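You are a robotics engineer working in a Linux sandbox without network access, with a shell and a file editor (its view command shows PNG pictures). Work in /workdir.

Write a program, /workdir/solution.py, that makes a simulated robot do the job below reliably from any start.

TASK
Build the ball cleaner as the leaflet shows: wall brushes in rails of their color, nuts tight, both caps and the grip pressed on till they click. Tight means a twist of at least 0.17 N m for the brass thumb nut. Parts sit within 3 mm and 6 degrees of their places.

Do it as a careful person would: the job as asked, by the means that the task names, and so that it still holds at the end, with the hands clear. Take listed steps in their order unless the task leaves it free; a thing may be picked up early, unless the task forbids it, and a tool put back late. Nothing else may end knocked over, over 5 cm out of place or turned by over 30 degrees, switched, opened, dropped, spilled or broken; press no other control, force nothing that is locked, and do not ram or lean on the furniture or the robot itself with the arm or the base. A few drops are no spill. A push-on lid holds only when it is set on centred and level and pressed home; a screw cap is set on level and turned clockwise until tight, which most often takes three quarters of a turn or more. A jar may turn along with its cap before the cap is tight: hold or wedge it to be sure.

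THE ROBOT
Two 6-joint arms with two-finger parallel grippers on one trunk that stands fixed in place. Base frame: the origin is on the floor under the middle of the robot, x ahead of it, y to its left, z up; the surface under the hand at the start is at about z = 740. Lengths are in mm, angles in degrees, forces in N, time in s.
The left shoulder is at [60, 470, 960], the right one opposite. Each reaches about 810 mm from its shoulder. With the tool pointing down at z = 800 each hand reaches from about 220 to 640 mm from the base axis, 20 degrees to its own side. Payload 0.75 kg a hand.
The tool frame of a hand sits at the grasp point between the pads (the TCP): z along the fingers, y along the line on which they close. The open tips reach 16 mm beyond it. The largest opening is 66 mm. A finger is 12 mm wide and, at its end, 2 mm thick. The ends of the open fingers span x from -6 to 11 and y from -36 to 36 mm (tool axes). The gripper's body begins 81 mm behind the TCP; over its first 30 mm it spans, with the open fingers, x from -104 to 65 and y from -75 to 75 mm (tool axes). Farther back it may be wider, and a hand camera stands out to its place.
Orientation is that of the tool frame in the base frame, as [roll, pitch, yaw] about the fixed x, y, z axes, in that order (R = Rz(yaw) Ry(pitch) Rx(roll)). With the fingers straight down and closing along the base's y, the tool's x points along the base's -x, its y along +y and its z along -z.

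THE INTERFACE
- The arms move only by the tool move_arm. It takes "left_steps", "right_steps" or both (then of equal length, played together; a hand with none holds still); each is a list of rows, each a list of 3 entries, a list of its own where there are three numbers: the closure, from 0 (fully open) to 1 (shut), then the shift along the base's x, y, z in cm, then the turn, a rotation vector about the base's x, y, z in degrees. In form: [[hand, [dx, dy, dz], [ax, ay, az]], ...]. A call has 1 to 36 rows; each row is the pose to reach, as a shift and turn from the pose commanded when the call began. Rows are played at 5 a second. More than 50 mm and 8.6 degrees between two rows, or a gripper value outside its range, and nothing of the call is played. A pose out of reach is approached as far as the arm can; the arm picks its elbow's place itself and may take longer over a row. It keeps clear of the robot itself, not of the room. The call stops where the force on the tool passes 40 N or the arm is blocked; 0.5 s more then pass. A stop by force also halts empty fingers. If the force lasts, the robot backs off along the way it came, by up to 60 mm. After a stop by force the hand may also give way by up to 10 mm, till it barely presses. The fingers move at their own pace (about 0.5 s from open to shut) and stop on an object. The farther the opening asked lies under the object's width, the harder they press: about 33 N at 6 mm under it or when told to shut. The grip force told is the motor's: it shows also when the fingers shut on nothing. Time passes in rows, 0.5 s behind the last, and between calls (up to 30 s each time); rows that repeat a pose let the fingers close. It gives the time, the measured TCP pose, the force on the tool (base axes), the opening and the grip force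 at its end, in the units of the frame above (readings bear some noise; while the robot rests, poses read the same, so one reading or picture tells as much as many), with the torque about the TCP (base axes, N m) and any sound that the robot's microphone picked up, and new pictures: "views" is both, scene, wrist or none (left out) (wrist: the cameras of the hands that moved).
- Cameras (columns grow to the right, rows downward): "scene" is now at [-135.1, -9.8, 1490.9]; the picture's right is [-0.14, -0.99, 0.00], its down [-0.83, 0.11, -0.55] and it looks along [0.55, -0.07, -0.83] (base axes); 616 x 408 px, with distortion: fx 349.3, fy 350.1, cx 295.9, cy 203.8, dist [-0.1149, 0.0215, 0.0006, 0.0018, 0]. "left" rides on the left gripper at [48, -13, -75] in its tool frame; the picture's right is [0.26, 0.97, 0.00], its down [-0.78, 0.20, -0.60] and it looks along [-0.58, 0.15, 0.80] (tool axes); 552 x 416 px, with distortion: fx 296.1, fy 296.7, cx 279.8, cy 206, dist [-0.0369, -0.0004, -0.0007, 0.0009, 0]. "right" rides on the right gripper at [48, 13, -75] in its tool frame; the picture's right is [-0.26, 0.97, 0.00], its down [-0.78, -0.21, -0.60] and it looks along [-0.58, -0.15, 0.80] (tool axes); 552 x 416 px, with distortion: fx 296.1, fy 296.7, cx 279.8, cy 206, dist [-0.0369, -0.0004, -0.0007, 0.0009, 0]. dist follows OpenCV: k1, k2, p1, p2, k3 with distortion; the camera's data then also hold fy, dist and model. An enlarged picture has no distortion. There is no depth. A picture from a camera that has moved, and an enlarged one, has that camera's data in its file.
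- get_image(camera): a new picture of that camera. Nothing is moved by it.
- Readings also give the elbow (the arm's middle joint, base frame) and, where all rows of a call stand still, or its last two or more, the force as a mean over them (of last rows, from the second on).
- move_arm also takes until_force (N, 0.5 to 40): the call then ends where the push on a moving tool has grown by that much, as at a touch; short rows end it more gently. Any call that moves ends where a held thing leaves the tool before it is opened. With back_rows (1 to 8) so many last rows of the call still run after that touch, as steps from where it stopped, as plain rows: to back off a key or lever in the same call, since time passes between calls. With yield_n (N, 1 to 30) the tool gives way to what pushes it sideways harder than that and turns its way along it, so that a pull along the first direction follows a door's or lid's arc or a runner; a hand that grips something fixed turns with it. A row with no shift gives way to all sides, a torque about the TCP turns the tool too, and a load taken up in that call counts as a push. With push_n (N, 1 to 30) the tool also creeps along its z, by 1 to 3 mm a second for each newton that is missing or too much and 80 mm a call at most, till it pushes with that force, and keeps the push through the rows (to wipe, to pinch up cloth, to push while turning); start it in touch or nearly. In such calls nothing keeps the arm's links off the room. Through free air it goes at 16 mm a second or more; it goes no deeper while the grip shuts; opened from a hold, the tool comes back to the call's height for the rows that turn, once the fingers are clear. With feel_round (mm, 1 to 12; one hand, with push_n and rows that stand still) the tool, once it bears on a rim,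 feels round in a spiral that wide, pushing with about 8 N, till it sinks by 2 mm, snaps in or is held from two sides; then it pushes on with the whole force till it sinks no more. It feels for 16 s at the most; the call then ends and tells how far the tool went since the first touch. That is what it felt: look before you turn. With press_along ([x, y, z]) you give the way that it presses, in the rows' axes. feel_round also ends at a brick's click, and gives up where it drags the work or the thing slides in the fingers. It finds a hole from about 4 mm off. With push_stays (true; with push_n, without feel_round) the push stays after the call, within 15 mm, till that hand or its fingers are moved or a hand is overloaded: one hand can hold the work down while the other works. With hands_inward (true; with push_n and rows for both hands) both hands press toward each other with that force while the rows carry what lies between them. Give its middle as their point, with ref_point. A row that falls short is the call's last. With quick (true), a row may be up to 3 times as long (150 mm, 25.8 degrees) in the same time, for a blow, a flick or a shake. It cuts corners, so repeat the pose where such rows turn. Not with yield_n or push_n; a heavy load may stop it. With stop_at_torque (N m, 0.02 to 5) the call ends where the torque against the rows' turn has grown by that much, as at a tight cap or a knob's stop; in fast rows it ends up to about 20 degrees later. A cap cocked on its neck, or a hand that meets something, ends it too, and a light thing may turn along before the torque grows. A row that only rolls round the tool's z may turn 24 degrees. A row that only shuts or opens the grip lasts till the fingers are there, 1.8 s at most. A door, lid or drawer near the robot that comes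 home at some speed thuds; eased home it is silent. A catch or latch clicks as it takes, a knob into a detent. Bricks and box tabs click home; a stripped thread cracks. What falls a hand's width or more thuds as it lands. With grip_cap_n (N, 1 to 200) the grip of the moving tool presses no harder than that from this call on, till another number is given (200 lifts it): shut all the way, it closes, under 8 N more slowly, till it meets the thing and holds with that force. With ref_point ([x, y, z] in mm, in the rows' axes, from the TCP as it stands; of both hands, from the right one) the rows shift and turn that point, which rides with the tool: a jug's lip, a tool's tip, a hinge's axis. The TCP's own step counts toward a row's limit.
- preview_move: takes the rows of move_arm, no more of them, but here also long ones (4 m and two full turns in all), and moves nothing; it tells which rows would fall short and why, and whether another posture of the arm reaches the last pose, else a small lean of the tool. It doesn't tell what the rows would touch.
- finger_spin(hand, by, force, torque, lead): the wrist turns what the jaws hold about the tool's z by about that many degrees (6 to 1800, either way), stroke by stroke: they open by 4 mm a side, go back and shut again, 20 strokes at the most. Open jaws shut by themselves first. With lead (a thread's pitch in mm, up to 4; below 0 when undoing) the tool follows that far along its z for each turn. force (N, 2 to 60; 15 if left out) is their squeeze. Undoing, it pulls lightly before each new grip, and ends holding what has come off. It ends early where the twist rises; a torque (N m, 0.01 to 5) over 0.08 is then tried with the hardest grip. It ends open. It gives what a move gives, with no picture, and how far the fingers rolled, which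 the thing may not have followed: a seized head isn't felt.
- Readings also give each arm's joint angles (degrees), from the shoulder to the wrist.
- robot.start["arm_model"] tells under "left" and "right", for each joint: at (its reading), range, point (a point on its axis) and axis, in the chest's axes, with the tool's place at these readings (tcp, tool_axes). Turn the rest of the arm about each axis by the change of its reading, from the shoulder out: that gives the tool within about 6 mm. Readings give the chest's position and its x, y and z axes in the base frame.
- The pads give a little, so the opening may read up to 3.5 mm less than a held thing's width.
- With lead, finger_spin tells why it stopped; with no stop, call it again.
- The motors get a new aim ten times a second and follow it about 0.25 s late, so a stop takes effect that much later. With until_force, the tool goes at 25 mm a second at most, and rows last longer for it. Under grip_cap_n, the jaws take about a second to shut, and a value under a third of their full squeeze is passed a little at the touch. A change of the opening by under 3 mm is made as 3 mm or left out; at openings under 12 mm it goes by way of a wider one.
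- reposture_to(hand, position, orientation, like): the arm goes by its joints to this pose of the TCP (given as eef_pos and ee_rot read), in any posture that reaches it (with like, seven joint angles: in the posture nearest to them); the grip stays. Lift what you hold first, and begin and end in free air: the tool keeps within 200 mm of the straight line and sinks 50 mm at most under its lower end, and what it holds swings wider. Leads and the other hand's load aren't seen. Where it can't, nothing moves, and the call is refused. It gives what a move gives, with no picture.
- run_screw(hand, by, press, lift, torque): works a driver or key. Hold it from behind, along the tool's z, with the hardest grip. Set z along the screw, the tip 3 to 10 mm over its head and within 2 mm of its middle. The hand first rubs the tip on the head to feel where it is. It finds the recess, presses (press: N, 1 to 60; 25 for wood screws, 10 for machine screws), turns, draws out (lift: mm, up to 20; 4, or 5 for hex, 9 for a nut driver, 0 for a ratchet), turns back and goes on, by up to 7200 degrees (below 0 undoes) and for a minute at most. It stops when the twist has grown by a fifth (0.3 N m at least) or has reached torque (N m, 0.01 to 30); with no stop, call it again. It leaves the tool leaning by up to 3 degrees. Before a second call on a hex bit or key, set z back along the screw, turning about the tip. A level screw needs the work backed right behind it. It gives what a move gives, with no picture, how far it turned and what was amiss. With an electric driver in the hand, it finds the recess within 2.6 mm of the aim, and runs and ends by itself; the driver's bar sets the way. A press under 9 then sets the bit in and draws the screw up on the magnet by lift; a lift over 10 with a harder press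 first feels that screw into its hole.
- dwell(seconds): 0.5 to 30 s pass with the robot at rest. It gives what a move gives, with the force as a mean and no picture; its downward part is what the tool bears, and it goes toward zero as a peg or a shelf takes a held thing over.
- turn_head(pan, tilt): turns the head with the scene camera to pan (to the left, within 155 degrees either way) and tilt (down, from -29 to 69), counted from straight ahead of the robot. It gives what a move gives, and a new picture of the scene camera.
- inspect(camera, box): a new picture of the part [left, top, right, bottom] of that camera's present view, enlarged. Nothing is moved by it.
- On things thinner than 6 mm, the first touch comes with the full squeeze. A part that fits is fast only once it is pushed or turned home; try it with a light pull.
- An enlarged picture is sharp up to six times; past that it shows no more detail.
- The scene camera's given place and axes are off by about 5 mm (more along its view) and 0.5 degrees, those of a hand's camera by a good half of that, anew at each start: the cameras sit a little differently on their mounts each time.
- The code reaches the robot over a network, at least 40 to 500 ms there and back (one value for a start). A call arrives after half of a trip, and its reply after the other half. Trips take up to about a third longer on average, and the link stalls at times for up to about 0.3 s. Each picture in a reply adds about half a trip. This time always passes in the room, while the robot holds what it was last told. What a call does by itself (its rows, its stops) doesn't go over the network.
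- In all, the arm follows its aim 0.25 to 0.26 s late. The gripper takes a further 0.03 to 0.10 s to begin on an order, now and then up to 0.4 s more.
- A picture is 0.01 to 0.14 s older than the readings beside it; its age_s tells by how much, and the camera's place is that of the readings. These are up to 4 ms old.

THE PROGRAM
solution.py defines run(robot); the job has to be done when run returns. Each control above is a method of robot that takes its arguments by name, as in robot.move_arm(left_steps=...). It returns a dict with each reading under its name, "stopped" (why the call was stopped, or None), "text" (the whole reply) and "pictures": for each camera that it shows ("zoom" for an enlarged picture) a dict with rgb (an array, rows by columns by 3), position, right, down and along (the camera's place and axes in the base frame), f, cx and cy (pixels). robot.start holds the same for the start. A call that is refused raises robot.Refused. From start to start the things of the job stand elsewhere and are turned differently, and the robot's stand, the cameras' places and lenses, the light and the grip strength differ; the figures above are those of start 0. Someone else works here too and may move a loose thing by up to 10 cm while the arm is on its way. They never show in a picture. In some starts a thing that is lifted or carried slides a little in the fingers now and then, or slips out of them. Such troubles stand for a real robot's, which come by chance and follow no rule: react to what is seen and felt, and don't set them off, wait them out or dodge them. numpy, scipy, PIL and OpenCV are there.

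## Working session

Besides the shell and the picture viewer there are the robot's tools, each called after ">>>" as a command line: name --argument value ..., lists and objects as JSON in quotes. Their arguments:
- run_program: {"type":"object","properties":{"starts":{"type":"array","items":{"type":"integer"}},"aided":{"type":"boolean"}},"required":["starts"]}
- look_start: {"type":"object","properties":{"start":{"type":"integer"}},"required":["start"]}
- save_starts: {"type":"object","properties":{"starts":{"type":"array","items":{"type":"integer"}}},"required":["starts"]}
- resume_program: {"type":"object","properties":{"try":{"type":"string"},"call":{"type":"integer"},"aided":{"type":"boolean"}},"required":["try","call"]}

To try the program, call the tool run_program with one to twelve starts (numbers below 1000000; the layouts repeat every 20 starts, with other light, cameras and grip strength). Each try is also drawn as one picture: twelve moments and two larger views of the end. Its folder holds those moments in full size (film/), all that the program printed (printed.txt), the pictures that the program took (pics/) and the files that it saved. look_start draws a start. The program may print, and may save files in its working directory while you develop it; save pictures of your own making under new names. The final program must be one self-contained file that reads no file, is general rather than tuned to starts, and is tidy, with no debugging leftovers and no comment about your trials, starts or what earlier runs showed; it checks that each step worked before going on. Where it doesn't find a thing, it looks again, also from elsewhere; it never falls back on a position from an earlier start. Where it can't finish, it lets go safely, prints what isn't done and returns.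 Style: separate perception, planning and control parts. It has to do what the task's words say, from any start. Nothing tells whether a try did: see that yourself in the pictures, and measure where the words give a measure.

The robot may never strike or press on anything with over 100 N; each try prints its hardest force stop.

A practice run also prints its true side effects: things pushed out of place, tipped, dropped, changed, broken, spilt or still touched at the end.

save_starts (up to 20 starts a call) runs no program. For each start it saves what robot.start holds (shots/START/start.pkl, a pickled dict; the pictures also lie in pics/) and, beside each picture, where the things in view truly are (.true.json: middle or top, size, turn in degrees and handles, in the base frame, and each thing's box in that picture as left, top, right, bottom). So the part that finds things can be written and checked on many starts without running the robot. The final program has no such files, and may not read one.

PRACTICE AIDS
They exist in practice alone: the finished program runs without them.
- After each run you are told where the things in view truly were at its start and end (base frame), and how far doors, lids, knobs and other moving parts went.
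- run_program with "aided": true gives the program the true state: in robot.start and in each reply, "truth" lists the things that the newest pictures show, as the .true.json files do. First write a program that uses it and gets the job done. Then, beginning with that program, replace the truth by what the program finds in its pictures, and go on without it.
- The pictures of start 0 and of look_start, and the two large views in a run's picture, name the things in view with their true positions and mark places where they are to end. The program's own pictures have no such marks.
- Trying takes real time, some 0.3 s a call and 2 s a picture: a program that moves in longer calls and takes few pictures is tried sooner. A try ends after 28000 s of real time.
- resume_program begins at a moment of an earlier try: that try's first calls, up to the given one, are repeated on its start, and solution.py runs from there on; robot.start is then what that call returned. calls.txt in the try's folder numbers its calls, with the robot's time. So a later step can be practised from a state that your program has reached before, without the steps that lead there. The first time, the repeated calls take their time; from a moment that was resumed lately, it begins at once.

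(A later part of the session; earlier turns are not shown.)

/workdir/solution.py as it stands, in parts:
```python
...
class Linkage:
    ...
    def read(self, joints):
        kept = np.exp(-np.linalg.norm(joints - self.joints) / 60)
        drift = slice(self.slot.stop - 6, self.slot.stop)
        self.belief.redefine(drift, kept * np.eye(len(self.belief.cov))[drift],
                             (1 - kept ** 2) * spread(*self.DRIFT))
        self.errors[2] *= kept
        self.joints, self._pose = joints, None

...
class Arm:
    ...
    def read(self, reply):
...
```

View /tmp/t.png

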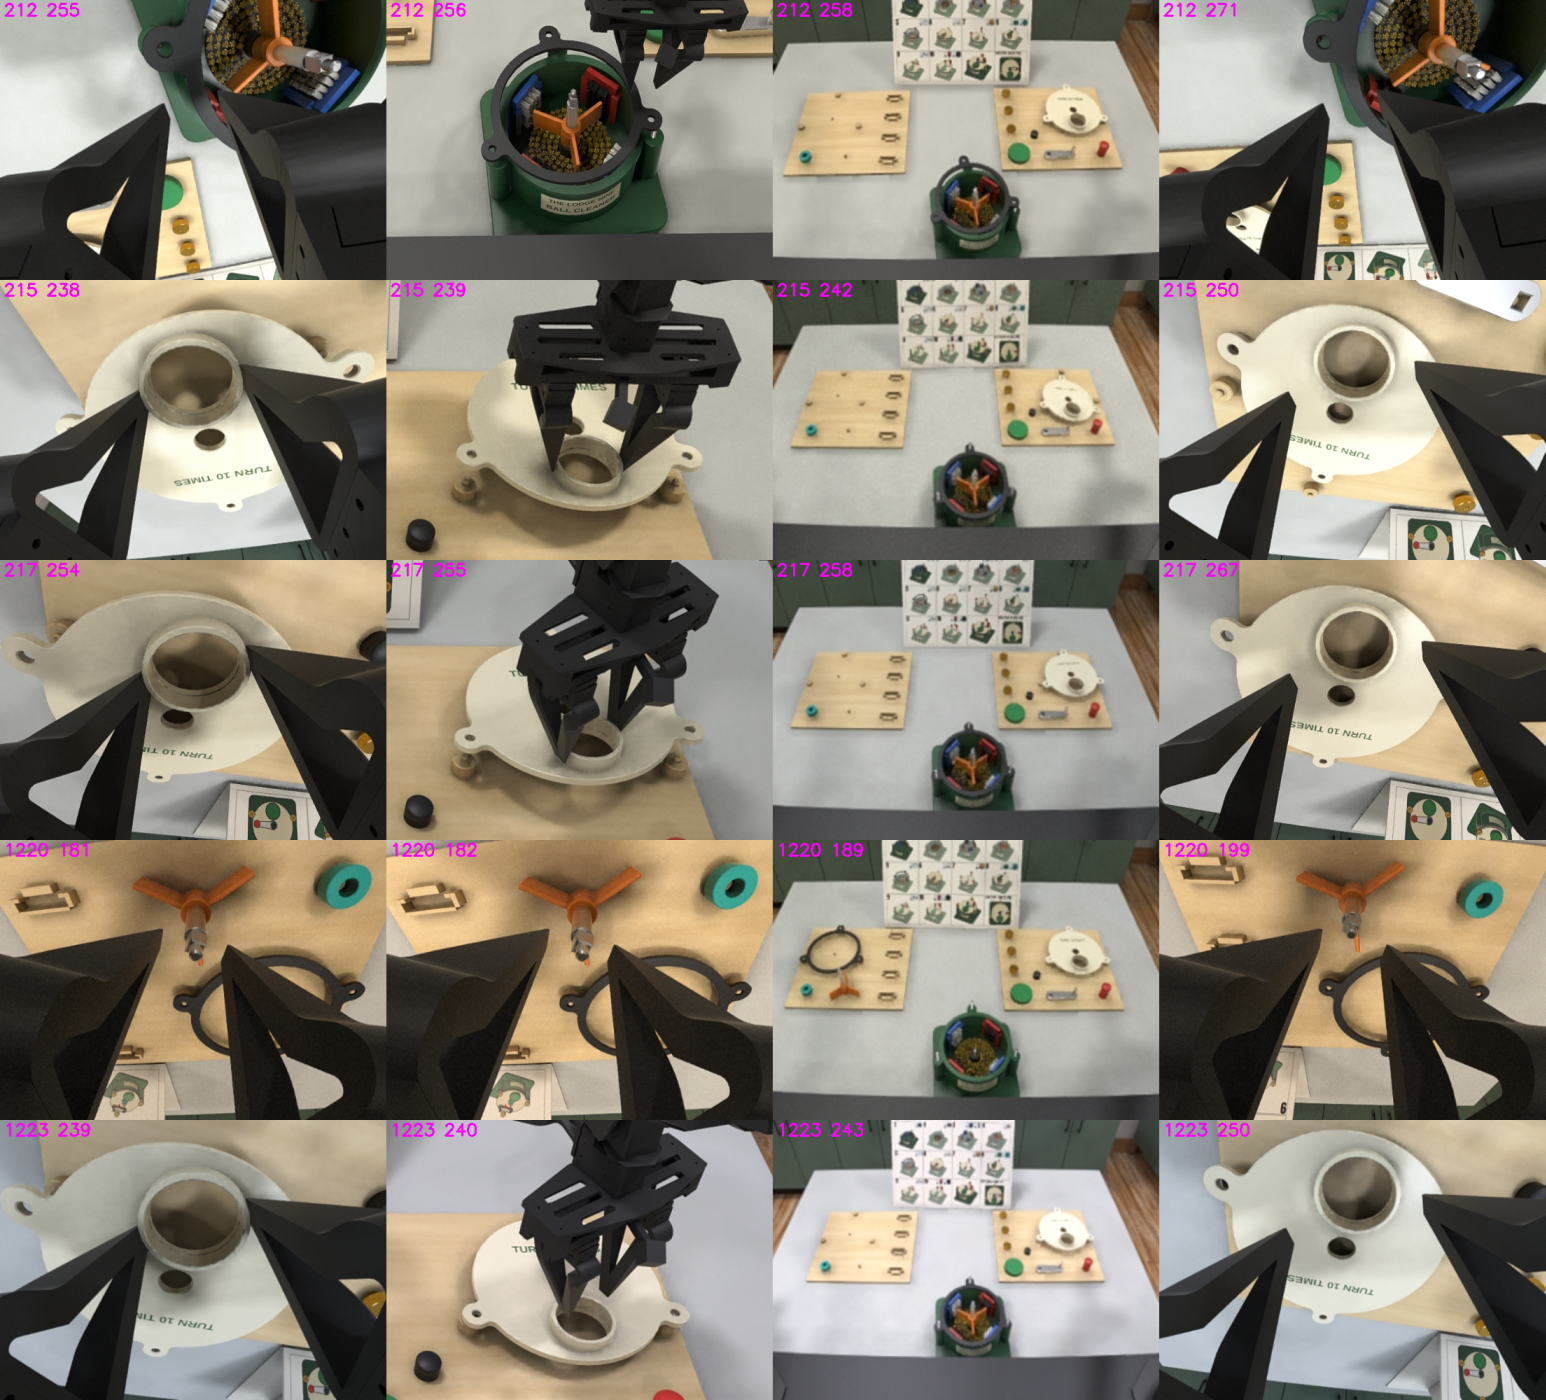

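View /tmp/inside.png

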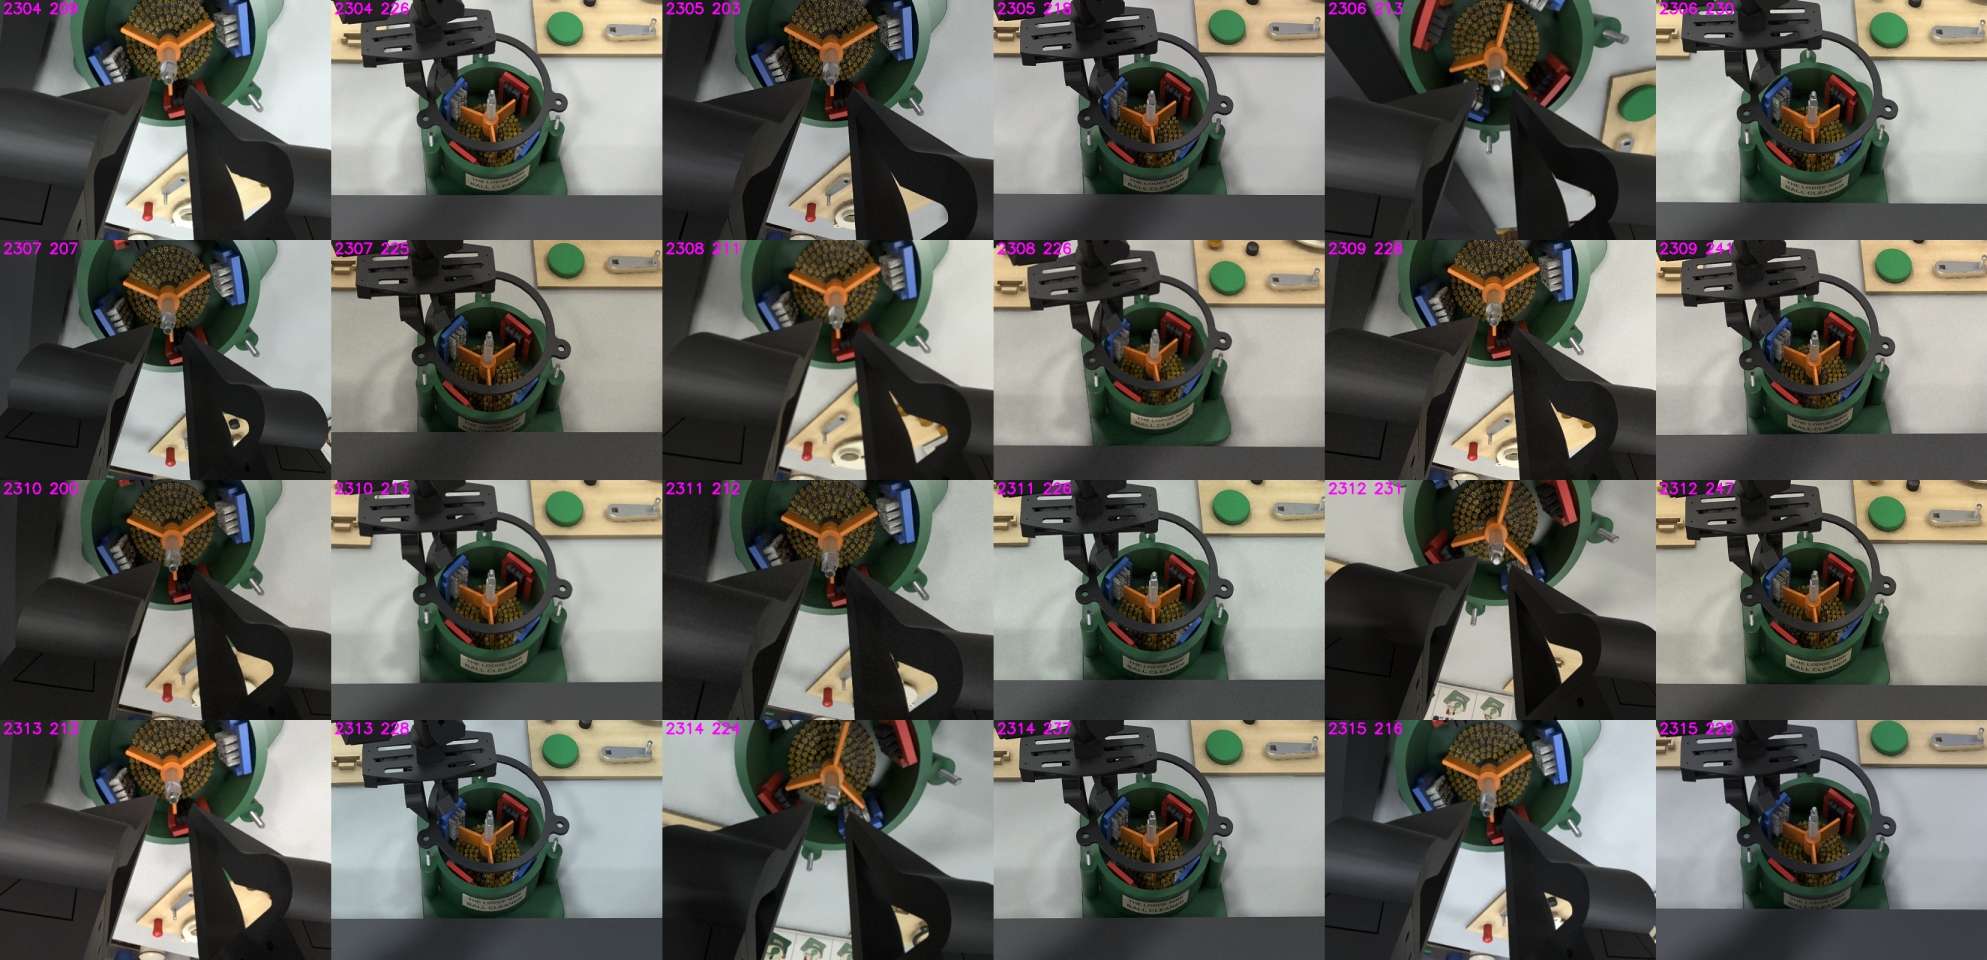

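```bash
cd /workdir && cmp solution.py /tmp/solution_033.py && echo same && wc -l solution.py && python3 -c "import ast;ast.parse(open('solution.py').read())" && grep -n -i -E "open\(|truth|pickle|imwrite|\.save\(|start [0-9]|try [0-9]|TODO|debug" solution.py; ls; sed -n 1,60p solution.py
```

```text
same
2464 solution.py
__pycache__
build.sh
dev
pics
runs
shots
solution.py
src
start0
tool_layouts.py
"""Builds the ball cleaner from its leaflet with two soft arms and three cameras.

Lengths are in mm, angles in degrees, and poses are 4 x 4 matrices in the base frame.
"""
import itertools
from collections import namedtuple
from functools import cached_property

import cv2
import numpy as np
from scipy.linalg import block_diag, eigvalsh
from scipy.spatial import ConvexHull
from scipy.spatial.transform import Rotation

# =============================================================================
# Geometry: poses and solid shapes
# =============================================================================


def turn(vector):
    """Rotation matrix of a rotation vector."""
    return cv2.Rodrigues(np.radians(np.asarray(vector, float)))[0]


def turn_vector(rotation):
    return Rotation.from_matrix(rotation).as_rotvec(degrees=True)


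def pose(position=(0, 0, 0), rotation=None):
    matrix = np.eye(4)
    matrix[:3, 3] = position
    if rotation is not None:
        matrix[:3, :3] = rotation
    return matrix


def upright(x=0.0, y=0.0, z=0.0, yaw=0.0):
    return pose((x, y, z), turn((0, 0, yaw)))


def inverse(matrix):
    return pose(-matrix[:3, :3].T @ matrix[:3, 3], matrix[:3, :3].T)


def apply(matrix, points):
    return np.asarray(points, float) @ matrix[:3, :3].T + matrix[:3, 3]


def twist_pose(twist):
    """Pose of six numbers: a shift and a rotation vector."""
    return pose(twist[:3], turn(twist[3:]))


def pose_twist(matrix):
    return np.r_[matrix[:3, 3], turn_vector(matrix[:3, :3])]


def adjoint(matrix):
    """Takes a small twist of the frame `matrix` to the frame that it is given in."""
    rotation = matrix[:3, :3]
```

```bash
cd /workdir && cat src/ea_plan.py && cat src/h_job.py
```

```text
# =============================================================================
# Planning: where each part goes, and how it is held on the way
# =============================================================================


class Halt(Exception):
    """Something cannot be done; the text says what."""


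class Mishap(Halt):
    """Something did not go as expected, and is worth another try."""


class Grasp:
    """How a part is held: the fingers close along the y of a frame on it, and lean about that.

    `flat` faces also fix its turn in the fingers. Dear grasps open less, to get into tight places.
    """

    def __init__(self, frame, lean, width, flat, cost):
        self.lean, self.width, self.flat, self.cost = lean, width, flat, cost
        self.frame, self.tool = frame, frame @ hand_pose((0, 0, 0), 0, lean)
        self.opening = min(OPEN, width + (18 if cost < 7.5 else 11)) if width else 0

    def moved(self, offset):
        return Grasp(offset @ self.frame, self.lean, self.width, self.flat, self.cost)


class Place(namedtuple("Place", "base seat entry leave rest")):
    """A seat on a base; a part meets it at the height `entry`, is brought down to `leave` and stays at `rest`."""

    @property
    def pose(self):
        return self.base.pose @ self.seat

    def offset_of(self, part):
        """How far a part is from the seat, along the axes of the base."""
        return (inverse(self.base.pose) @ part.pose - self.seat)[:3, 3]

    def tool_for(self, part, height, aside=(0, 0)):
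        """The tool's pose that holds a part at a height over the seat."""
        return self.base.pose @ pose((*aside, height)) @ self.seat @ inverse(part.local)


TURNS = yaws(20)
USUAL_LEANS = (0, 10, 18, 26, 34, 42)
# A part that lies on its side or on its head is taken and turned up with any lean.
ANY_LEANS = range(-180, 180, 10)
SIDE_LEANS = (-90, -63, -50, -40, -25, 50, 63, 90)


def grasps(spots, width, flat=False, leans=USUAL_LEANS, best=0):
    """Grasps at spots that are given as (spot, yaw, cost)."""
    return [Grasp(upright(*spot, yaw), lean, width, flat, cost + abs(lean - best) / 10)
            for spot, yaw, cost in spots for lean in leans]


def all_round(height, cost=0):
    return [((0, 0, height), yaw, cost) for yaw in range(0, 360, 20)]


def end_grasps(spot, length, step):
    """Grasps across the length of a part that lies on its side."""
    return [Grasp(upright(*spot, yaw) @ pose(rotation=turn((side, 0, 0))), 0, length, True, 16)
            for yaw in range(10, 370, step) for side in (-90, 90)]


def round_grasps(height, width, fallen_height, length):
    """Grasps on a round part: the usual ones, and dearer ones for when it has fallen over."""
    return grasps(all_round(height), width) + grasps(all_round(fallen_height, 4), width, leans=ANY_LEANS) \
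        + end_grasps((0, 0, length / 2), length, 20)


BRUSH_GRASPS = grasps([((-1, 0, 55), 0, 0), ((1, 0, 55), 180, 3)], 40, True, (-20, -10, *USUAL_LEANS), 18) \
    + grasps([((-3.5, 0, z), yaw, 6) for z in (54, 6) for yaw in (0, 180)], 40, True, ANY_LEANS[4:-3]) \
    + end_grasps((-3.5, 0, 30), 60, 10)
# The ring is taken by its band: best next to an ear, which the hand's camera then sees, and deep in the fingers.
RING_GRASPS = grasps([((*polar(75, ear + side * 20), height), ear + side * 110, 0.8 * height)
                      for ear in EARS for side in (-1, 1) for height in (0, 2.5, 4.5, 6)], 9, True) \
    + grasps([((*polar(75, angle), 2), angle + side, 6) for angle in range(-180, 180, 10) for side in (-90, 90)
              if np.abs(angle - EARS).min() > 15], 9, True, (-30, -15, 0, 15, 30, 42))
GRASPS = {
    "floor brush": grasps(all_round(20), 23),
    "red wall brush": BRUSH_GRASPS,
    "blue wall brush": BRUSH_GRASPS,
    "rotor": grasps(all_round(60), 12) + grasps(all_round(55, 4), 12, leans=SIDE_LEANS),
    "seal ring": RING_GRASPS,
    "lid": grasps([((*PORT, 13), yaw, cost) for yaw, cost in ((30, 0), (-30, 0), (0, 1), (150, 2), (-150, 2))], 49),
    "nut": round_grasps(11, 25, 10, 17),
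    "port cap": round_grasps(9, 58, 5, 13),
    "bushing": round_grasps(15, 30, 11, 19),
    "crank": grasps([((0, -16, 9), -90, 0), ((0, -16, 9), 90, 3)], 22.5, True)
    + grasps([((*CRANK_PIN, 25), yaw, 6) for yaw in (0, 180)], 8, leans=ANY_LEANS[4:-3]),
    "shaft cap": round_grasps(9, 20.6, 7, 15.5),
    "grip": round_grasps(22, 21.6, 22, 40),
}
# The wrist turns a nut about the tool's own axis.
SPIN_HEIGHT = 11.5
SPINS = grasps([((*polar(-PINCH[0], yaw), SPIN_HEIGHT), yaw, 0) for yaw in range(0, 360, 20)], 25, leans=(0,))
TUB_BY_WALL = grasps([((-74.5, 0, 68), yaw, cost) for yaw, cost in ((-90, 0), (90, 0.5))], 9, True, (15, 26, 34))
TUB_BY_POST = grasps([((0, 0, 44), yaw, 0) for yaw in (-90, 90)], 8, leans=(0, 10, 18))
TUB_BY_PORT = grasps([((*PORT, RIM + 18), yaw, 0) for yaw in range(0, 360, 30)], 49)
TUB_BY_CAP = grasps([((*PORT, RIM + 23), yaw, 0) for yaw in range(0, 360, 30)], 58)


def pokes(part):
    """Ways to set shut fingertips on the top of a part."""
    return grasps(all_round(part.model.high[2] + TIP), 0, leans=(0, 10))


def swivels(grip):
    """Grasps in which the grip can tip along with the crank that it stands on."""
    return grasps([((0, 0, 22), side + off - yaw_of(grip.local), abs(off) / 5)
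                   for side in (-90, 90) for off in (0, -20, 20)], 21.6, leans=(0, 10))


# A step sets a part on the first free seat of its base, and leaves it "loose", "pressed" or "screwed".
Step = namedtuple("Step", "part base seats entry leave finish")
LEAFLET = [
    Step("floor brush", "tub", [upright(z=FLOOR)], POST_TOP - FLOOR, 0, "loose"),
    *[Step(f"{colour} wall brush", "tub", [upright(*polar(62.75, angle), FLOOR, angle)
                                           for angle in RAILS if RAILS[angle] == colour], RAIL_TOP - FLOOR, 25, "loose")
      for colour in ("red", "blue", "red", "blue")],
    Step("rotor", "tub", [upright(z=40)], POST_TOP - 40, 0, "loose"),
    Step("seal ring", "tub", [upright(z=RIM)], STUD_TOP - RIM, 9, "loose"),
    Step("lid", "tub", [upright(z=RIM + 5)], STUD_TOP - RIM - 5, 1, "loose"),
    *[Step("nut", "tub", [upright(*at, RIM + 10) for at in STUDS], STUD_TOP - RIM - 10, 7, "screwed")] * 3,
    Step("port cap", "lid", [upright(*PORT, 9)], 8, 1, "pressed"),
    Step("bushing", "lid", [upright(z=-1.5)], 46.5, 0, "loose"),
    Step("crank", "rotor", [upright(z=69)], 18.5, 0, "loose"),
    Step("grip", "crank", [upright(*CRANK_PIN, CRANK_TOP)], 25, 7, "pressed"),
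    Step("shaft cap", "rotor", [upright(z=81)], 6.5, 2.5, "pressed"),
]
# Here both hands reach all of the tub from straight above.
WORKPLACE = upright(292, -35, 0, 6)
FAR = 80
BARE_TABLE = Area((385, 0), (100, 360))
SETBACK = 8
# A held part is first looked at this far over the entry of its seat.
HOVER = 32


def handy(tool):
    """Tells whether a hand points downward, with its fingers about equally high and its body over the table."""
    return tool[2, 2] < -0.42 and abs(tool[2, 1]) < 0.35 and apply(tool, PALM_CORNERS)[:, 2].min() > TABLE_HEIGHT - 6


def style(thing, arm, grasp):
    """What matters of a hold: with a round thing, not the side from which it is taken."""
    return arm, grasp if thing.period else (grasp.width, *grasp.tool[2].round(2))


class Planner:
    """Chooses the arm, the grasp and the seat, within reach and clear of all things."""

    def __init__(self, arms, scene):
        self.arms, self.scene = arms, scene

    def clear(self, tool, opening, but):
        """Tells whether the hand at a pose is free of the trunk, the table and all things but one."""
        lumps = [(lump, tool @ at) for lump, at in fingers(opening)] + [(lump, tool) for lump in PALM]
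        corners = np.vstack([apply(at, lump.vertices) for lump, at in lumps])
        bearers = [bearer for bearer in self.scene.bearers if bearer.name in ("board", "lid") and bearer is not but]
        if TRUNK.meets(corners, 20) or np.any(corners[:, 2] < self.scene.support(corners[:, :2], bearers).max(0) - 2.5):
            return False
        points = np.vstack([np.zeros((0, 3))] + [apply(thing.pose, thing.model.points) for thing in self.scene.things
                                                 if thing is not but and thing.name != "board"])
        points = points[np.linalg.norm(points - tool[:3, 3], axis=1) < 180]
        return not any(lump.meets(apply(inverse(at), points), 1.5) for lump, at in lumps)

    def reaches(self, arm, tool):
        """Tells whether an arm reaches a pose with its wrist neither straight nor rolled to its end."""
        joints = arm.posture(tool) if arm.stretch(tool) < arm.REACH - 6 and arm.bend(tool) > 15 else None
        return joints is not None and abs(joints[5]) < 165 and abs(joints[3]) < 100 and joints[4] > 10

    def workable(self, arm, tool, rise, opening, but):
        """Tells whether an arm can come straight down to a pose from some height, and has not often failed to."""
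        return arm.failures(tool) < 2 and self.reaches(arm, lifted(tool, rise)) and self.reaches(arm, tool) \
            and self.clear(tool, opening, but)

    def awkwardness(self, arm, tool):
        """A cost for turning the wrist far, for holding it straight, for reaching far and for earlier setbacks."""
        away = tool[:3, 3] - arm.shoulder
        twist = wrap(yaw_of(tool @ DOWN) - np.degrees(np.arctan2(away[1], away[0])))
        return (twist / 130) ** 2 + (22 / (arm.bend(tool) + 1)) ** 2 + (arm.stretch(tool) / 600) ** 4 \
            + SETBACK * arm.failures(tool)

    def holds(self, thing, where, choices):
        """Yields the workable styles of some grasps on a thing at a pose as (cost, arm, grasp), best first."""
        ranked = [(grasp.cost + self.awkwardness(arm, where @ grasp.tool), arm, grasp)
                  for grasp in choices if handy(where @ grasp.tool) for arm in self.arms]
        found = set()
        for cost, arm, grasp in sorted(ranked, key=lambda entry: entry[0]):
            if style(thing, arm, grasp) not in found \
                    and self.workable(arm, where @ grasp.tool, 50, grasp.opening, thing):
                found.add(style(thing, arm, grasp))
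                yield cost, arm, grasp

    def hold(self, thing, choices):
        """The best arm and grasp for a thing where it stands."""
        for _, arm, grasp in self.holds(thing, thing.pose, choices):
            return arm, grasp
        raise Mishap(f"no hand can reach the {thing.name}")

    def handles(self, distance):
        """The grasps by which the tub, with what is on it by now, is drawn over a distance."""
        riders = [thing.name for thing in self.scene.things if thing.rides_on(self.scene.tub)]
        if "lid" in riders:
            return TUB_BY_CAP if "port cap" in riders else TUB_BY_PORT
        return TUB_BY_WALL if riders or distance > FAR else TUB_BY_POST

    def delivery(self, arm, part, grasp, places, limit=np.inf):
        """The cost and the first of some places that suits a part that is held in some way, or None."""
        turned = [(rank, place._replace(seat=place.seat @ spin))
                  for rank, place in enumerate(places) for spin in TURNS[:1 if part.period else None]]
        ranked = [(3 * rank + self.awkwardness(arm, place.pose @ grasp.tool), place)
                  for rank, place in turned if handy(place.pose @ grasp.tool)]
        for cost, place in sorted(ranked, key=lambda entry: entry[0]):
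            tool = lifted(place.pose @ grasp.tool, place.leave)
            if cost < limit and self.workable(arm, tool, place.entry + HOVER - place.leave, grasp.width + 8, part):
                return cost, place
        return None

    def direct(self, part, places):
        """The best arm and grasp to take a part to one of some places, or None."""
        best, least = None, np.inf
        for cost, arm, grasp in self.holds(part, part.pose, GRASPS[part.name]):
            if cost >= least:
                break
            found = self.delivery(arm, part, grasp, places, least - cost)
            if found:
                best, least = (arm, grasp), cost + found[0]
        return best

    def seats(self, part, step):
        """The places of a step that no other part has taken."""
        bases = self.scene.named(step.base)
        if not bases:
            raise Mishap(f"the {step.base} is not in sight")
        rest = 0 if step.finish == "loose" else step.leave
        places = [Place(bases[0], seat, step.entry, step.leave, rest) for seat in step.seats]
        return [place for place in places if not any(
            twin is not part and twin.parent is place.base and np.linalg.norm(place.offset_of(twin)[:2]) < 15
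            for twin in self.scene.named(part.name))]

    def sitting_poses(self, part, step):
        """The poses that a part may have once it is set on one of its seats."""
        return [lifted(place.pose, height) for place in (self.seats(part, step) if self.scene.named(step.base) else ())
                for height in {0, place.leave}]

    def stops(self, part, poses):
        """Places all over the bare table with room for a hand and for a part in one of some poses."""
        spots = grid(BARE_TABLE, 40)
        size = np.abs(np.r_[part.model.low[:2], part.model.high[:2]]).max()
        for thing in self.scene.things:
            if thing is not part:
                local = apply(inverse(thing.pose), np.insert(spots, 2, thing.pose[2, 3], axis=1))
                outside = np.maximum(np.maximum(thing.model.low - local, local - thing.model.high), 0)
                spots = spots[np.linalg.norm(outside, axis=1) > size + (20 if thing.name == "board" else 45)]
        apart = []
        for spot in sorted(spots, key=lambda spot: abs(spot[1] - WORKPLACE[1, 3])):
            if all(np.linalg.norm(spot - other) > 75 for other in apart):
                apart.append(spot)
        return [Place(self.scene.table, upright(*spot, 0, yaw) @ rest, 0, 0, 0) for rest in poses
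                for spot in apart for yaw in range(0, 360, 45 if part.period or abs(rest[2, 2]) < 0.999 else 360)]

    def stages(self, part, places):
        """Yields the stops from which a part gets on to some places: in one move, then in two, and so on."""
        stops, choices = self.stops(part, rests(part.name)), GRASPS[part.name]
        styles = {style(part, arm, grasp): (arm, grasp) for arm in self.arms for grasp in choices}
        while places:
            onward = {key for key, (arm, grasp) in styles.items() if self.delivery(arm, part, grasp, places)}
            useful = [grasp for grasp in choices if any(style(part, arm, grasp) in onward for arm in self.arms)]
            places, farther = [], []
            for stop in stops:
                if any(style(part, *hold[1:]) in onward for hold in self.holds(part, stop.pose, useful)):
                    places.append(stop)
                    yield stop
                else:
                    farther.append(stop)
            stops, styles = farther, {key: hold for key, hold in styles.items() if key not in onward}

    def detour(self, part, holds, places):
        """One of some arms and grasps, and a stop on the way to some places; with no places, any stop will do.

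        A wall brush that gets nowhere from the side that it lies on is stood on end, to tip onto the other one.
        """
        on_bristles = part.name in WALL_BRUSHES and part.pose[2, 0] > 0.5
        on_end = self.stops(part, [pose((0, 0, 1.2), turn((0, 22, 0))) if on_bristles else np.eye(4)])
        stops = itertools.chain(self.stages(part, places), on_end, self.stages(part, on_end)) if places \
            else self.stops(part, rests(part.name))
        for stop in stops if holds else ():
            for arm, grasp in holds:
                found = self.delivery(arm, part, grasp, [stop], SETBACK)
                if found:
                    return arm, grasp, found[1]
        raise Mishap(f"no hand can bring the {part.name} to its place")

    def pick(self, part, step):
        """The arm and the grasp that take a part to its seat, or else to a stop on the way there."""
        places = self.seats(part, step)
        return self.direct(part, places) or self.detour(
            part, [hold[1:] for hold in self.holds(part, part.pose, GRASPS[part.name])], places)[:2]

    def place(self, arm, part, places):
        """Where to bring a held part: to one of some places if its grasp will do, else to a stop."""
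        found = self.delivery(arm, part, part.grasp, places)
        return found[1] if found else self.detour(part, [(arm, part.grasp)], places)[2]

    def seat_of(self, part, step):
        """The place of a step in which a part sits, or is as deep as it goes before it is made fast, or None."""
        for place in self.seats(part, step) if part.parent else ():
            off = inverse(place.pose) @ part.pose
            if np.linalg.norm(off[:2, 3]) < 2.7 and -4 < off[2, 3] < place.rest + (4.7 if place.rest else 2.7) \
                    and tilt_of(off) < 12 and (not part.period or abs(yaw_of(off)) < 5.5):
                return place
        return None

    def crank_error(self, crank):
        """By how much the crank points off its way in the leaflet."""
        return abs(yaw_of(inverse(self.scene.tub.pose) @ crank.pose))

    def lookouts(self, spots):
        """Yields for each of some spots an arm, the pose from which its camera looks down on it, and the spot."""
        for spot in spots:
            arm = max(self.arms, key=lambda arm: arm.sign * spot[1])
            away = spot - arm.shoulder[:2]
            goals = [hand_pose((*spot, TABLE_HEIGHT), np.degrees(np.arctan2(away[1], away[0])), lean)
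                     @ pose((25, 0, -190)) for lean in (0, 15, 30)]
            for goal in [goal for goal in goals if self.workable(arm, goal, 0, OPEN, None)][:1]:
                yield arm, goal, spot


# =============================================================================
# The job: the leaflet's steps, each checked and tried again where needed
# =============================================================================

TRIES = 8
CRANK_SLACKS, CRANK_LIMIT = (2, 2.5, 3.5, 3.5), 4.5
# The tub may wander this far from the workplace before it is drawn back.
TUB_SLACK = 40


class Job:
    """Builds the ball cleaner; `fitted` lists the parts that are done, each with its step."""

    def __init__(self, robot):
        belief = Belief()
        self.body = Body(robot, belief)
        self.scene = Scene(self.body, belief)
        self.planner = Planner(self.body.arms, self.scene)
        self.skills = Skills(self.body, self.scene)
        self.fitted = []

    def views(self, last):
        """Yields shots with the area to search in each: round a spot and all over, from the head and the hands."""
        for area in [Area(last, (130, 130))] + TILES:
            yield self.scene.zoom(on_table(area, 30), 25), area
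        tub = self.scene.tub.pose[:2, 3]
        spots = [last, tub] + [tub + polar(140, angle) for angle in (0, 90, -90)] \
            + [board.pose[:2, 3] for board in self.scene.named("board")]
        for arm, goal, spot in self.planner.lookouts(spots):
            yield self.skills.peer(arm, goal), Area(spot, (110, 110))

    def find(self, thing, seats):
        """Clears the view, checks where all things are, and searches for one that is missing."""
        last = thing.pose[:2, 3]
        hints = [seat for seat in seats if np.linalg.norm(seat[:2, 3] - last) < 20]
        for survey in SURVEYS[:3]:
            self.skills.park()
            self.scene.survey(*survey)
            if thing.parent or any(self.scene.hunt(thing, *view, hints) for view in self.views(last)):
                return
        raise Halt(f"the {thing.name} is nowhere to be seen")

    def persist(self, action, thing, *step):
        """Does something with a thing, for a step of the leaflet or not, and tries it again after a mishap."""
        mishap = None
        for _ in range(TRIES):
            try:
                if mishap or not thing.parent:
                    self.find(thing, self.planner.sitting_poses(thing, *step) if step else [])
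                    self.fetch(self.scene.tub, TUB_SLACK)
                return action(thing, *step)
            except Mishap as trouble:
                print(f"Trouble: {trouble}.")
                mishap = trouble
        raise Halt(mishap)

    def empty_hands(self):
        """Sets down on the table what the hands hold."""
        for arm in self.body.arms:
            part = self.skills.held(arm)
            if part is not None:
                self.skills.set_down(arm, part, self.planner.place(arm, part, []))

    def fetch(self, tub, slack=12):
        """Draws the tub to the workplace if it is farther from there than `slack`; a long pull also turns it."""
        goal = self.scene.table.pose @ WORKPLACE
        for _ in range(3):
            distance = np.linalg.norm((tub.pose - goal)[:2, 3])
            if tub.parent and distance > slack:
                self.empty_hands()
                arm, grasp = self.planner.hold(tub, self.planner.handles(distance))
                self.skills.drag(arm, tub, grasp, goal if distance > FAR else pose(goal[:3, 3], tub.pose[:3, :3]))

    def carry(self, part, step):
        """Takes a part to its seat, or to a stop on the way; a close look at it may end that early."""
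        arm = self.skills.holder(part)
        if arm is None:
            try:
                arm, grasp = self.planner.pick(part, step)
            except Mishap:
                part.miss()
                raise
            self.skills.approach(arm, part, grasp)
            if self.planner.seat_of(part, step) \
                    or part.name == "rotor" and self.scene.realign(self.scene.hand_shot(arm), part):
                return
            self.skills.take(arm, part)
        place = self.planner.place(arm, part, self.planner.seats(part, step))
        if place.base is self.scene.table:
            self.skills.set_down(arm, part, place)
            return
        self.skills.hover(arm, part, place)
        if not self.scene.recheck(part):
            clicks = self.body.clicks
            self.skills.insert(arm, part, place)
            part.fast = self.body.clicks > clicks
            self.skills.release(arm, part, place)
            if part.name == "rotor" and part.fallen:
                self.scene.realign(self.scene.hand_shot(arm), part)

    def press_home(self, part):
        """Presses a part on, and any other one that has come off meanwhile, until all have clicked."""
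        pressed = list(dict.fromkeys([part] + [other for other, step in self.fitted[::-1] if step.finish == "pressed"]))
        for target in pressed[:1] + pressed:
            if self.body.clicks < len(pressed) and target.name == "grip":
                arm, grasp = self.planner.hold(target, swivels(target))
                self.skills.steer(arm, target, grasp, press=True)
            elif self.body.clicks < len(pressed):
                arm, grasp = self.planner.hold(target, pokes(target))
                self.skills.poke(arm, target, grasp)
        if self.body.clicks < len(pressed):
            raise Mishap(f"the {part.name} does not click")

    def point_crank(self, grip):
        """Turns the crank by its grip until it points as in the leaflet; once it is capped, only if it must."""
        capped = any(step.part == "shaft cap" for _, step in self.fitted)
        for slack in CRANK_SLACKS[2 * capped:]:
            if self.planner.crank_error(grip.parent) > slack:
                arm, grasp = self.planner.hold(grip, swivels(grip))
                self.skills.steer(arm, grip, grasp, press=False)
        if self.planner.crank_error(grip.parent) > CRANK_LIMIT:
            raise Mishap("the crank does not point as in the leaflet")

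    def fit(self, part, step):
        """Does what is still to do for a step."""
        for _ in range(5):
            if not part.fast and (self.skills.holder(part) or not self.planner.seat_of(part, step)):
                self.carry(part, step)
        if not part.fast:
            place = self.planner.seat_of(part, step)
            if place is None:
                raise Mishap(f"the {part.name} does not sit right")
            part.ride_on(place.base)
        if step.finish == "screwed":
            arm, grasp = self.planner.hold(part, SPINS)
            place = min(self.planner.seats(part, step), key=lambda place: np.linalg.norm(place.offset_of(part)))
            self.skills.screw(arm, part, grasp, place)
        if step.finish == "pressed":
            self.press_home(part)
        if part.name == "grip":
            self.point_crank(part)

    def do(self, step):
        spare = [part for part in self.scene.kit
                 if part.name == step.part and all(part is not other for other, _ in self.fitted)]
        part = max(spare, key=lambda part: part.pose[0, 3] if part.parent else 0)
        self.persist(self.fit, part, step)
        self.fitted.append((part, step))

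    def prepare(self):
        """Finds the kit, from more sides as long as something is missing, and brings the tub within reach."""
        for arm in self.body.arms:
            self.scene.calibrate(arm, Picture(self.body.robot.start["pictures"][arm.side]))
        self.skills.park()
        for survey in SURVEYS:
            self.scene.survey(*survey)
            if not self.scene.missing:
                break
        self.persist(self.fetch, self.scene.tub)

    def check(self):
        """Points the crank anew and presses its cap anew if they need it, and looks the cleaner over."""
        for part, step in self.fitted[-2:]:
            self.persist(self.fit, part, step)
        self.skills.park()
        shot = self.scene.review(self.scene.tub)
        gone = [part.name for part, _ in self.fitted[::-1] if self.scene.measure(shot, part) is False]
        if gone:
            raise Halt(f"not to be seen in its place: {', '.join(gone)}")

    def build(self):
        self.prepare()
        for step in LEAFLET:
            self.do(step)
        self.check()

    def wind_up(self):
        """Sets down what is still held, and takes the hands out of the way."""
        for _ in range(3):
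            try:
                self.empty_hands()
                self.skills.park()
                return
            except Halt as trouble:
                print(f"Trouble: {trouble}.")


def run(robot):
    job = Job(robot)
    try:
        job.build()
        print("The ball cleaner is built.")
    except Halt as reason:
        job.wind_up()
        print(f"Stopped: {reason}.")
        for step in LEAFLET[len(job.fitted):]:
            print(f"Not done: the {step.part}.")
```

```bash
cd /workdir && ls runs | tail -30; ls runs/*2304* 2>/dev/null | head; d=$(ls -d runs/*/*2304* runs/*2304* 2>/dev/null | head -1); echo $d; cat $d/printed.txt; tail -50 $d/calls.txt | cut -c1-160
```

```text
033_start206
033_start207
033_start208
033_start209
033_start210
033_start211
034_start1220
034_start1221
034_start1222
034_start1223
034_start212
034_start213
034_start214
034_start215
034_start216
034_start217
034_start218
034_start219
035_start2304
035_start2305
035_start2306
035_start2307
035_start2308
035_start2309
035_start2310
035_start2311
035_start2312
035_start2313
035_start2314
035_start2315
calls.txt
film
film.png
pics
printed.txt
solution.py
runs/035_start2304
Trouble: the nut slipped out of the fingers.
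Trouble: no hand can bring the nut to its place.
Trouble: no hand can bring the nut to its place.
Trouble: no hand can bring the nut to its place.
Trouble: the nut is not where it was.
Trouble: no hand can bring the nut to its place.
Trouble: no hand can bring the nut to its place.
Trouble: no hand can bring the nut to its place.
Stopped: no hand can bring the nut to its place.
Not done: the nut.
Not done: the nut.
Not done: the nut.
Not done: the port cap.
Not done: the bushing.
Not done: the crank.
Not done: the grip.
Not done: the shaft cap.
244 352.7 s move_arm
245 352.8 s get_image
246 355.0 s move_arm
247 359.4 s move_arm
248 360.5 s turn_head
249 360.6 s inspect
250 361.0 s inspect
251 361.3 s inspect
252 361.8 s inspect
253 363.5 s inspect
254 366.2 s turn_head
255 366.3 s inspect
256 366.6 s inspect
257 366.9 s inspect
258 367.3 s inspect
259 369.1 s inspect
260 371.5 s turn_head
261 371.7 s inspect
262 372.0 s inspect
263 372.3 s inspect
264 372.7 s inspect
265 374.4 s inspect
266 376.7 s turn_head
267 376.9 s inspect
268 377.2 s inspect
269 377.5 s inspect
270 377.9 s inspect
271 379.6 s inspect
272 385.2 s move_arm
273 385.3 s get_image
274 385.6 s inspect
275 390.2 s move_arm
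276 391.3 s turn_head
277 391.4 s inspect
278 391.8 s inspect
279 392.1 s inspect
280 392.4 s inspect
281 394.1 s inspect
282 396.5 s turn_head
283 396.6 s inspect
284 396.9 s inspect
285 397.2 s inspect
286 397.6 s inspect
287 399.3 s inspect
288 401.8 s turn_head
289 402.0 s inspect
290 402.3 s inspect
291 402.6 s inspect
292 403.0 s inspect
293 404.7 s inspect
```

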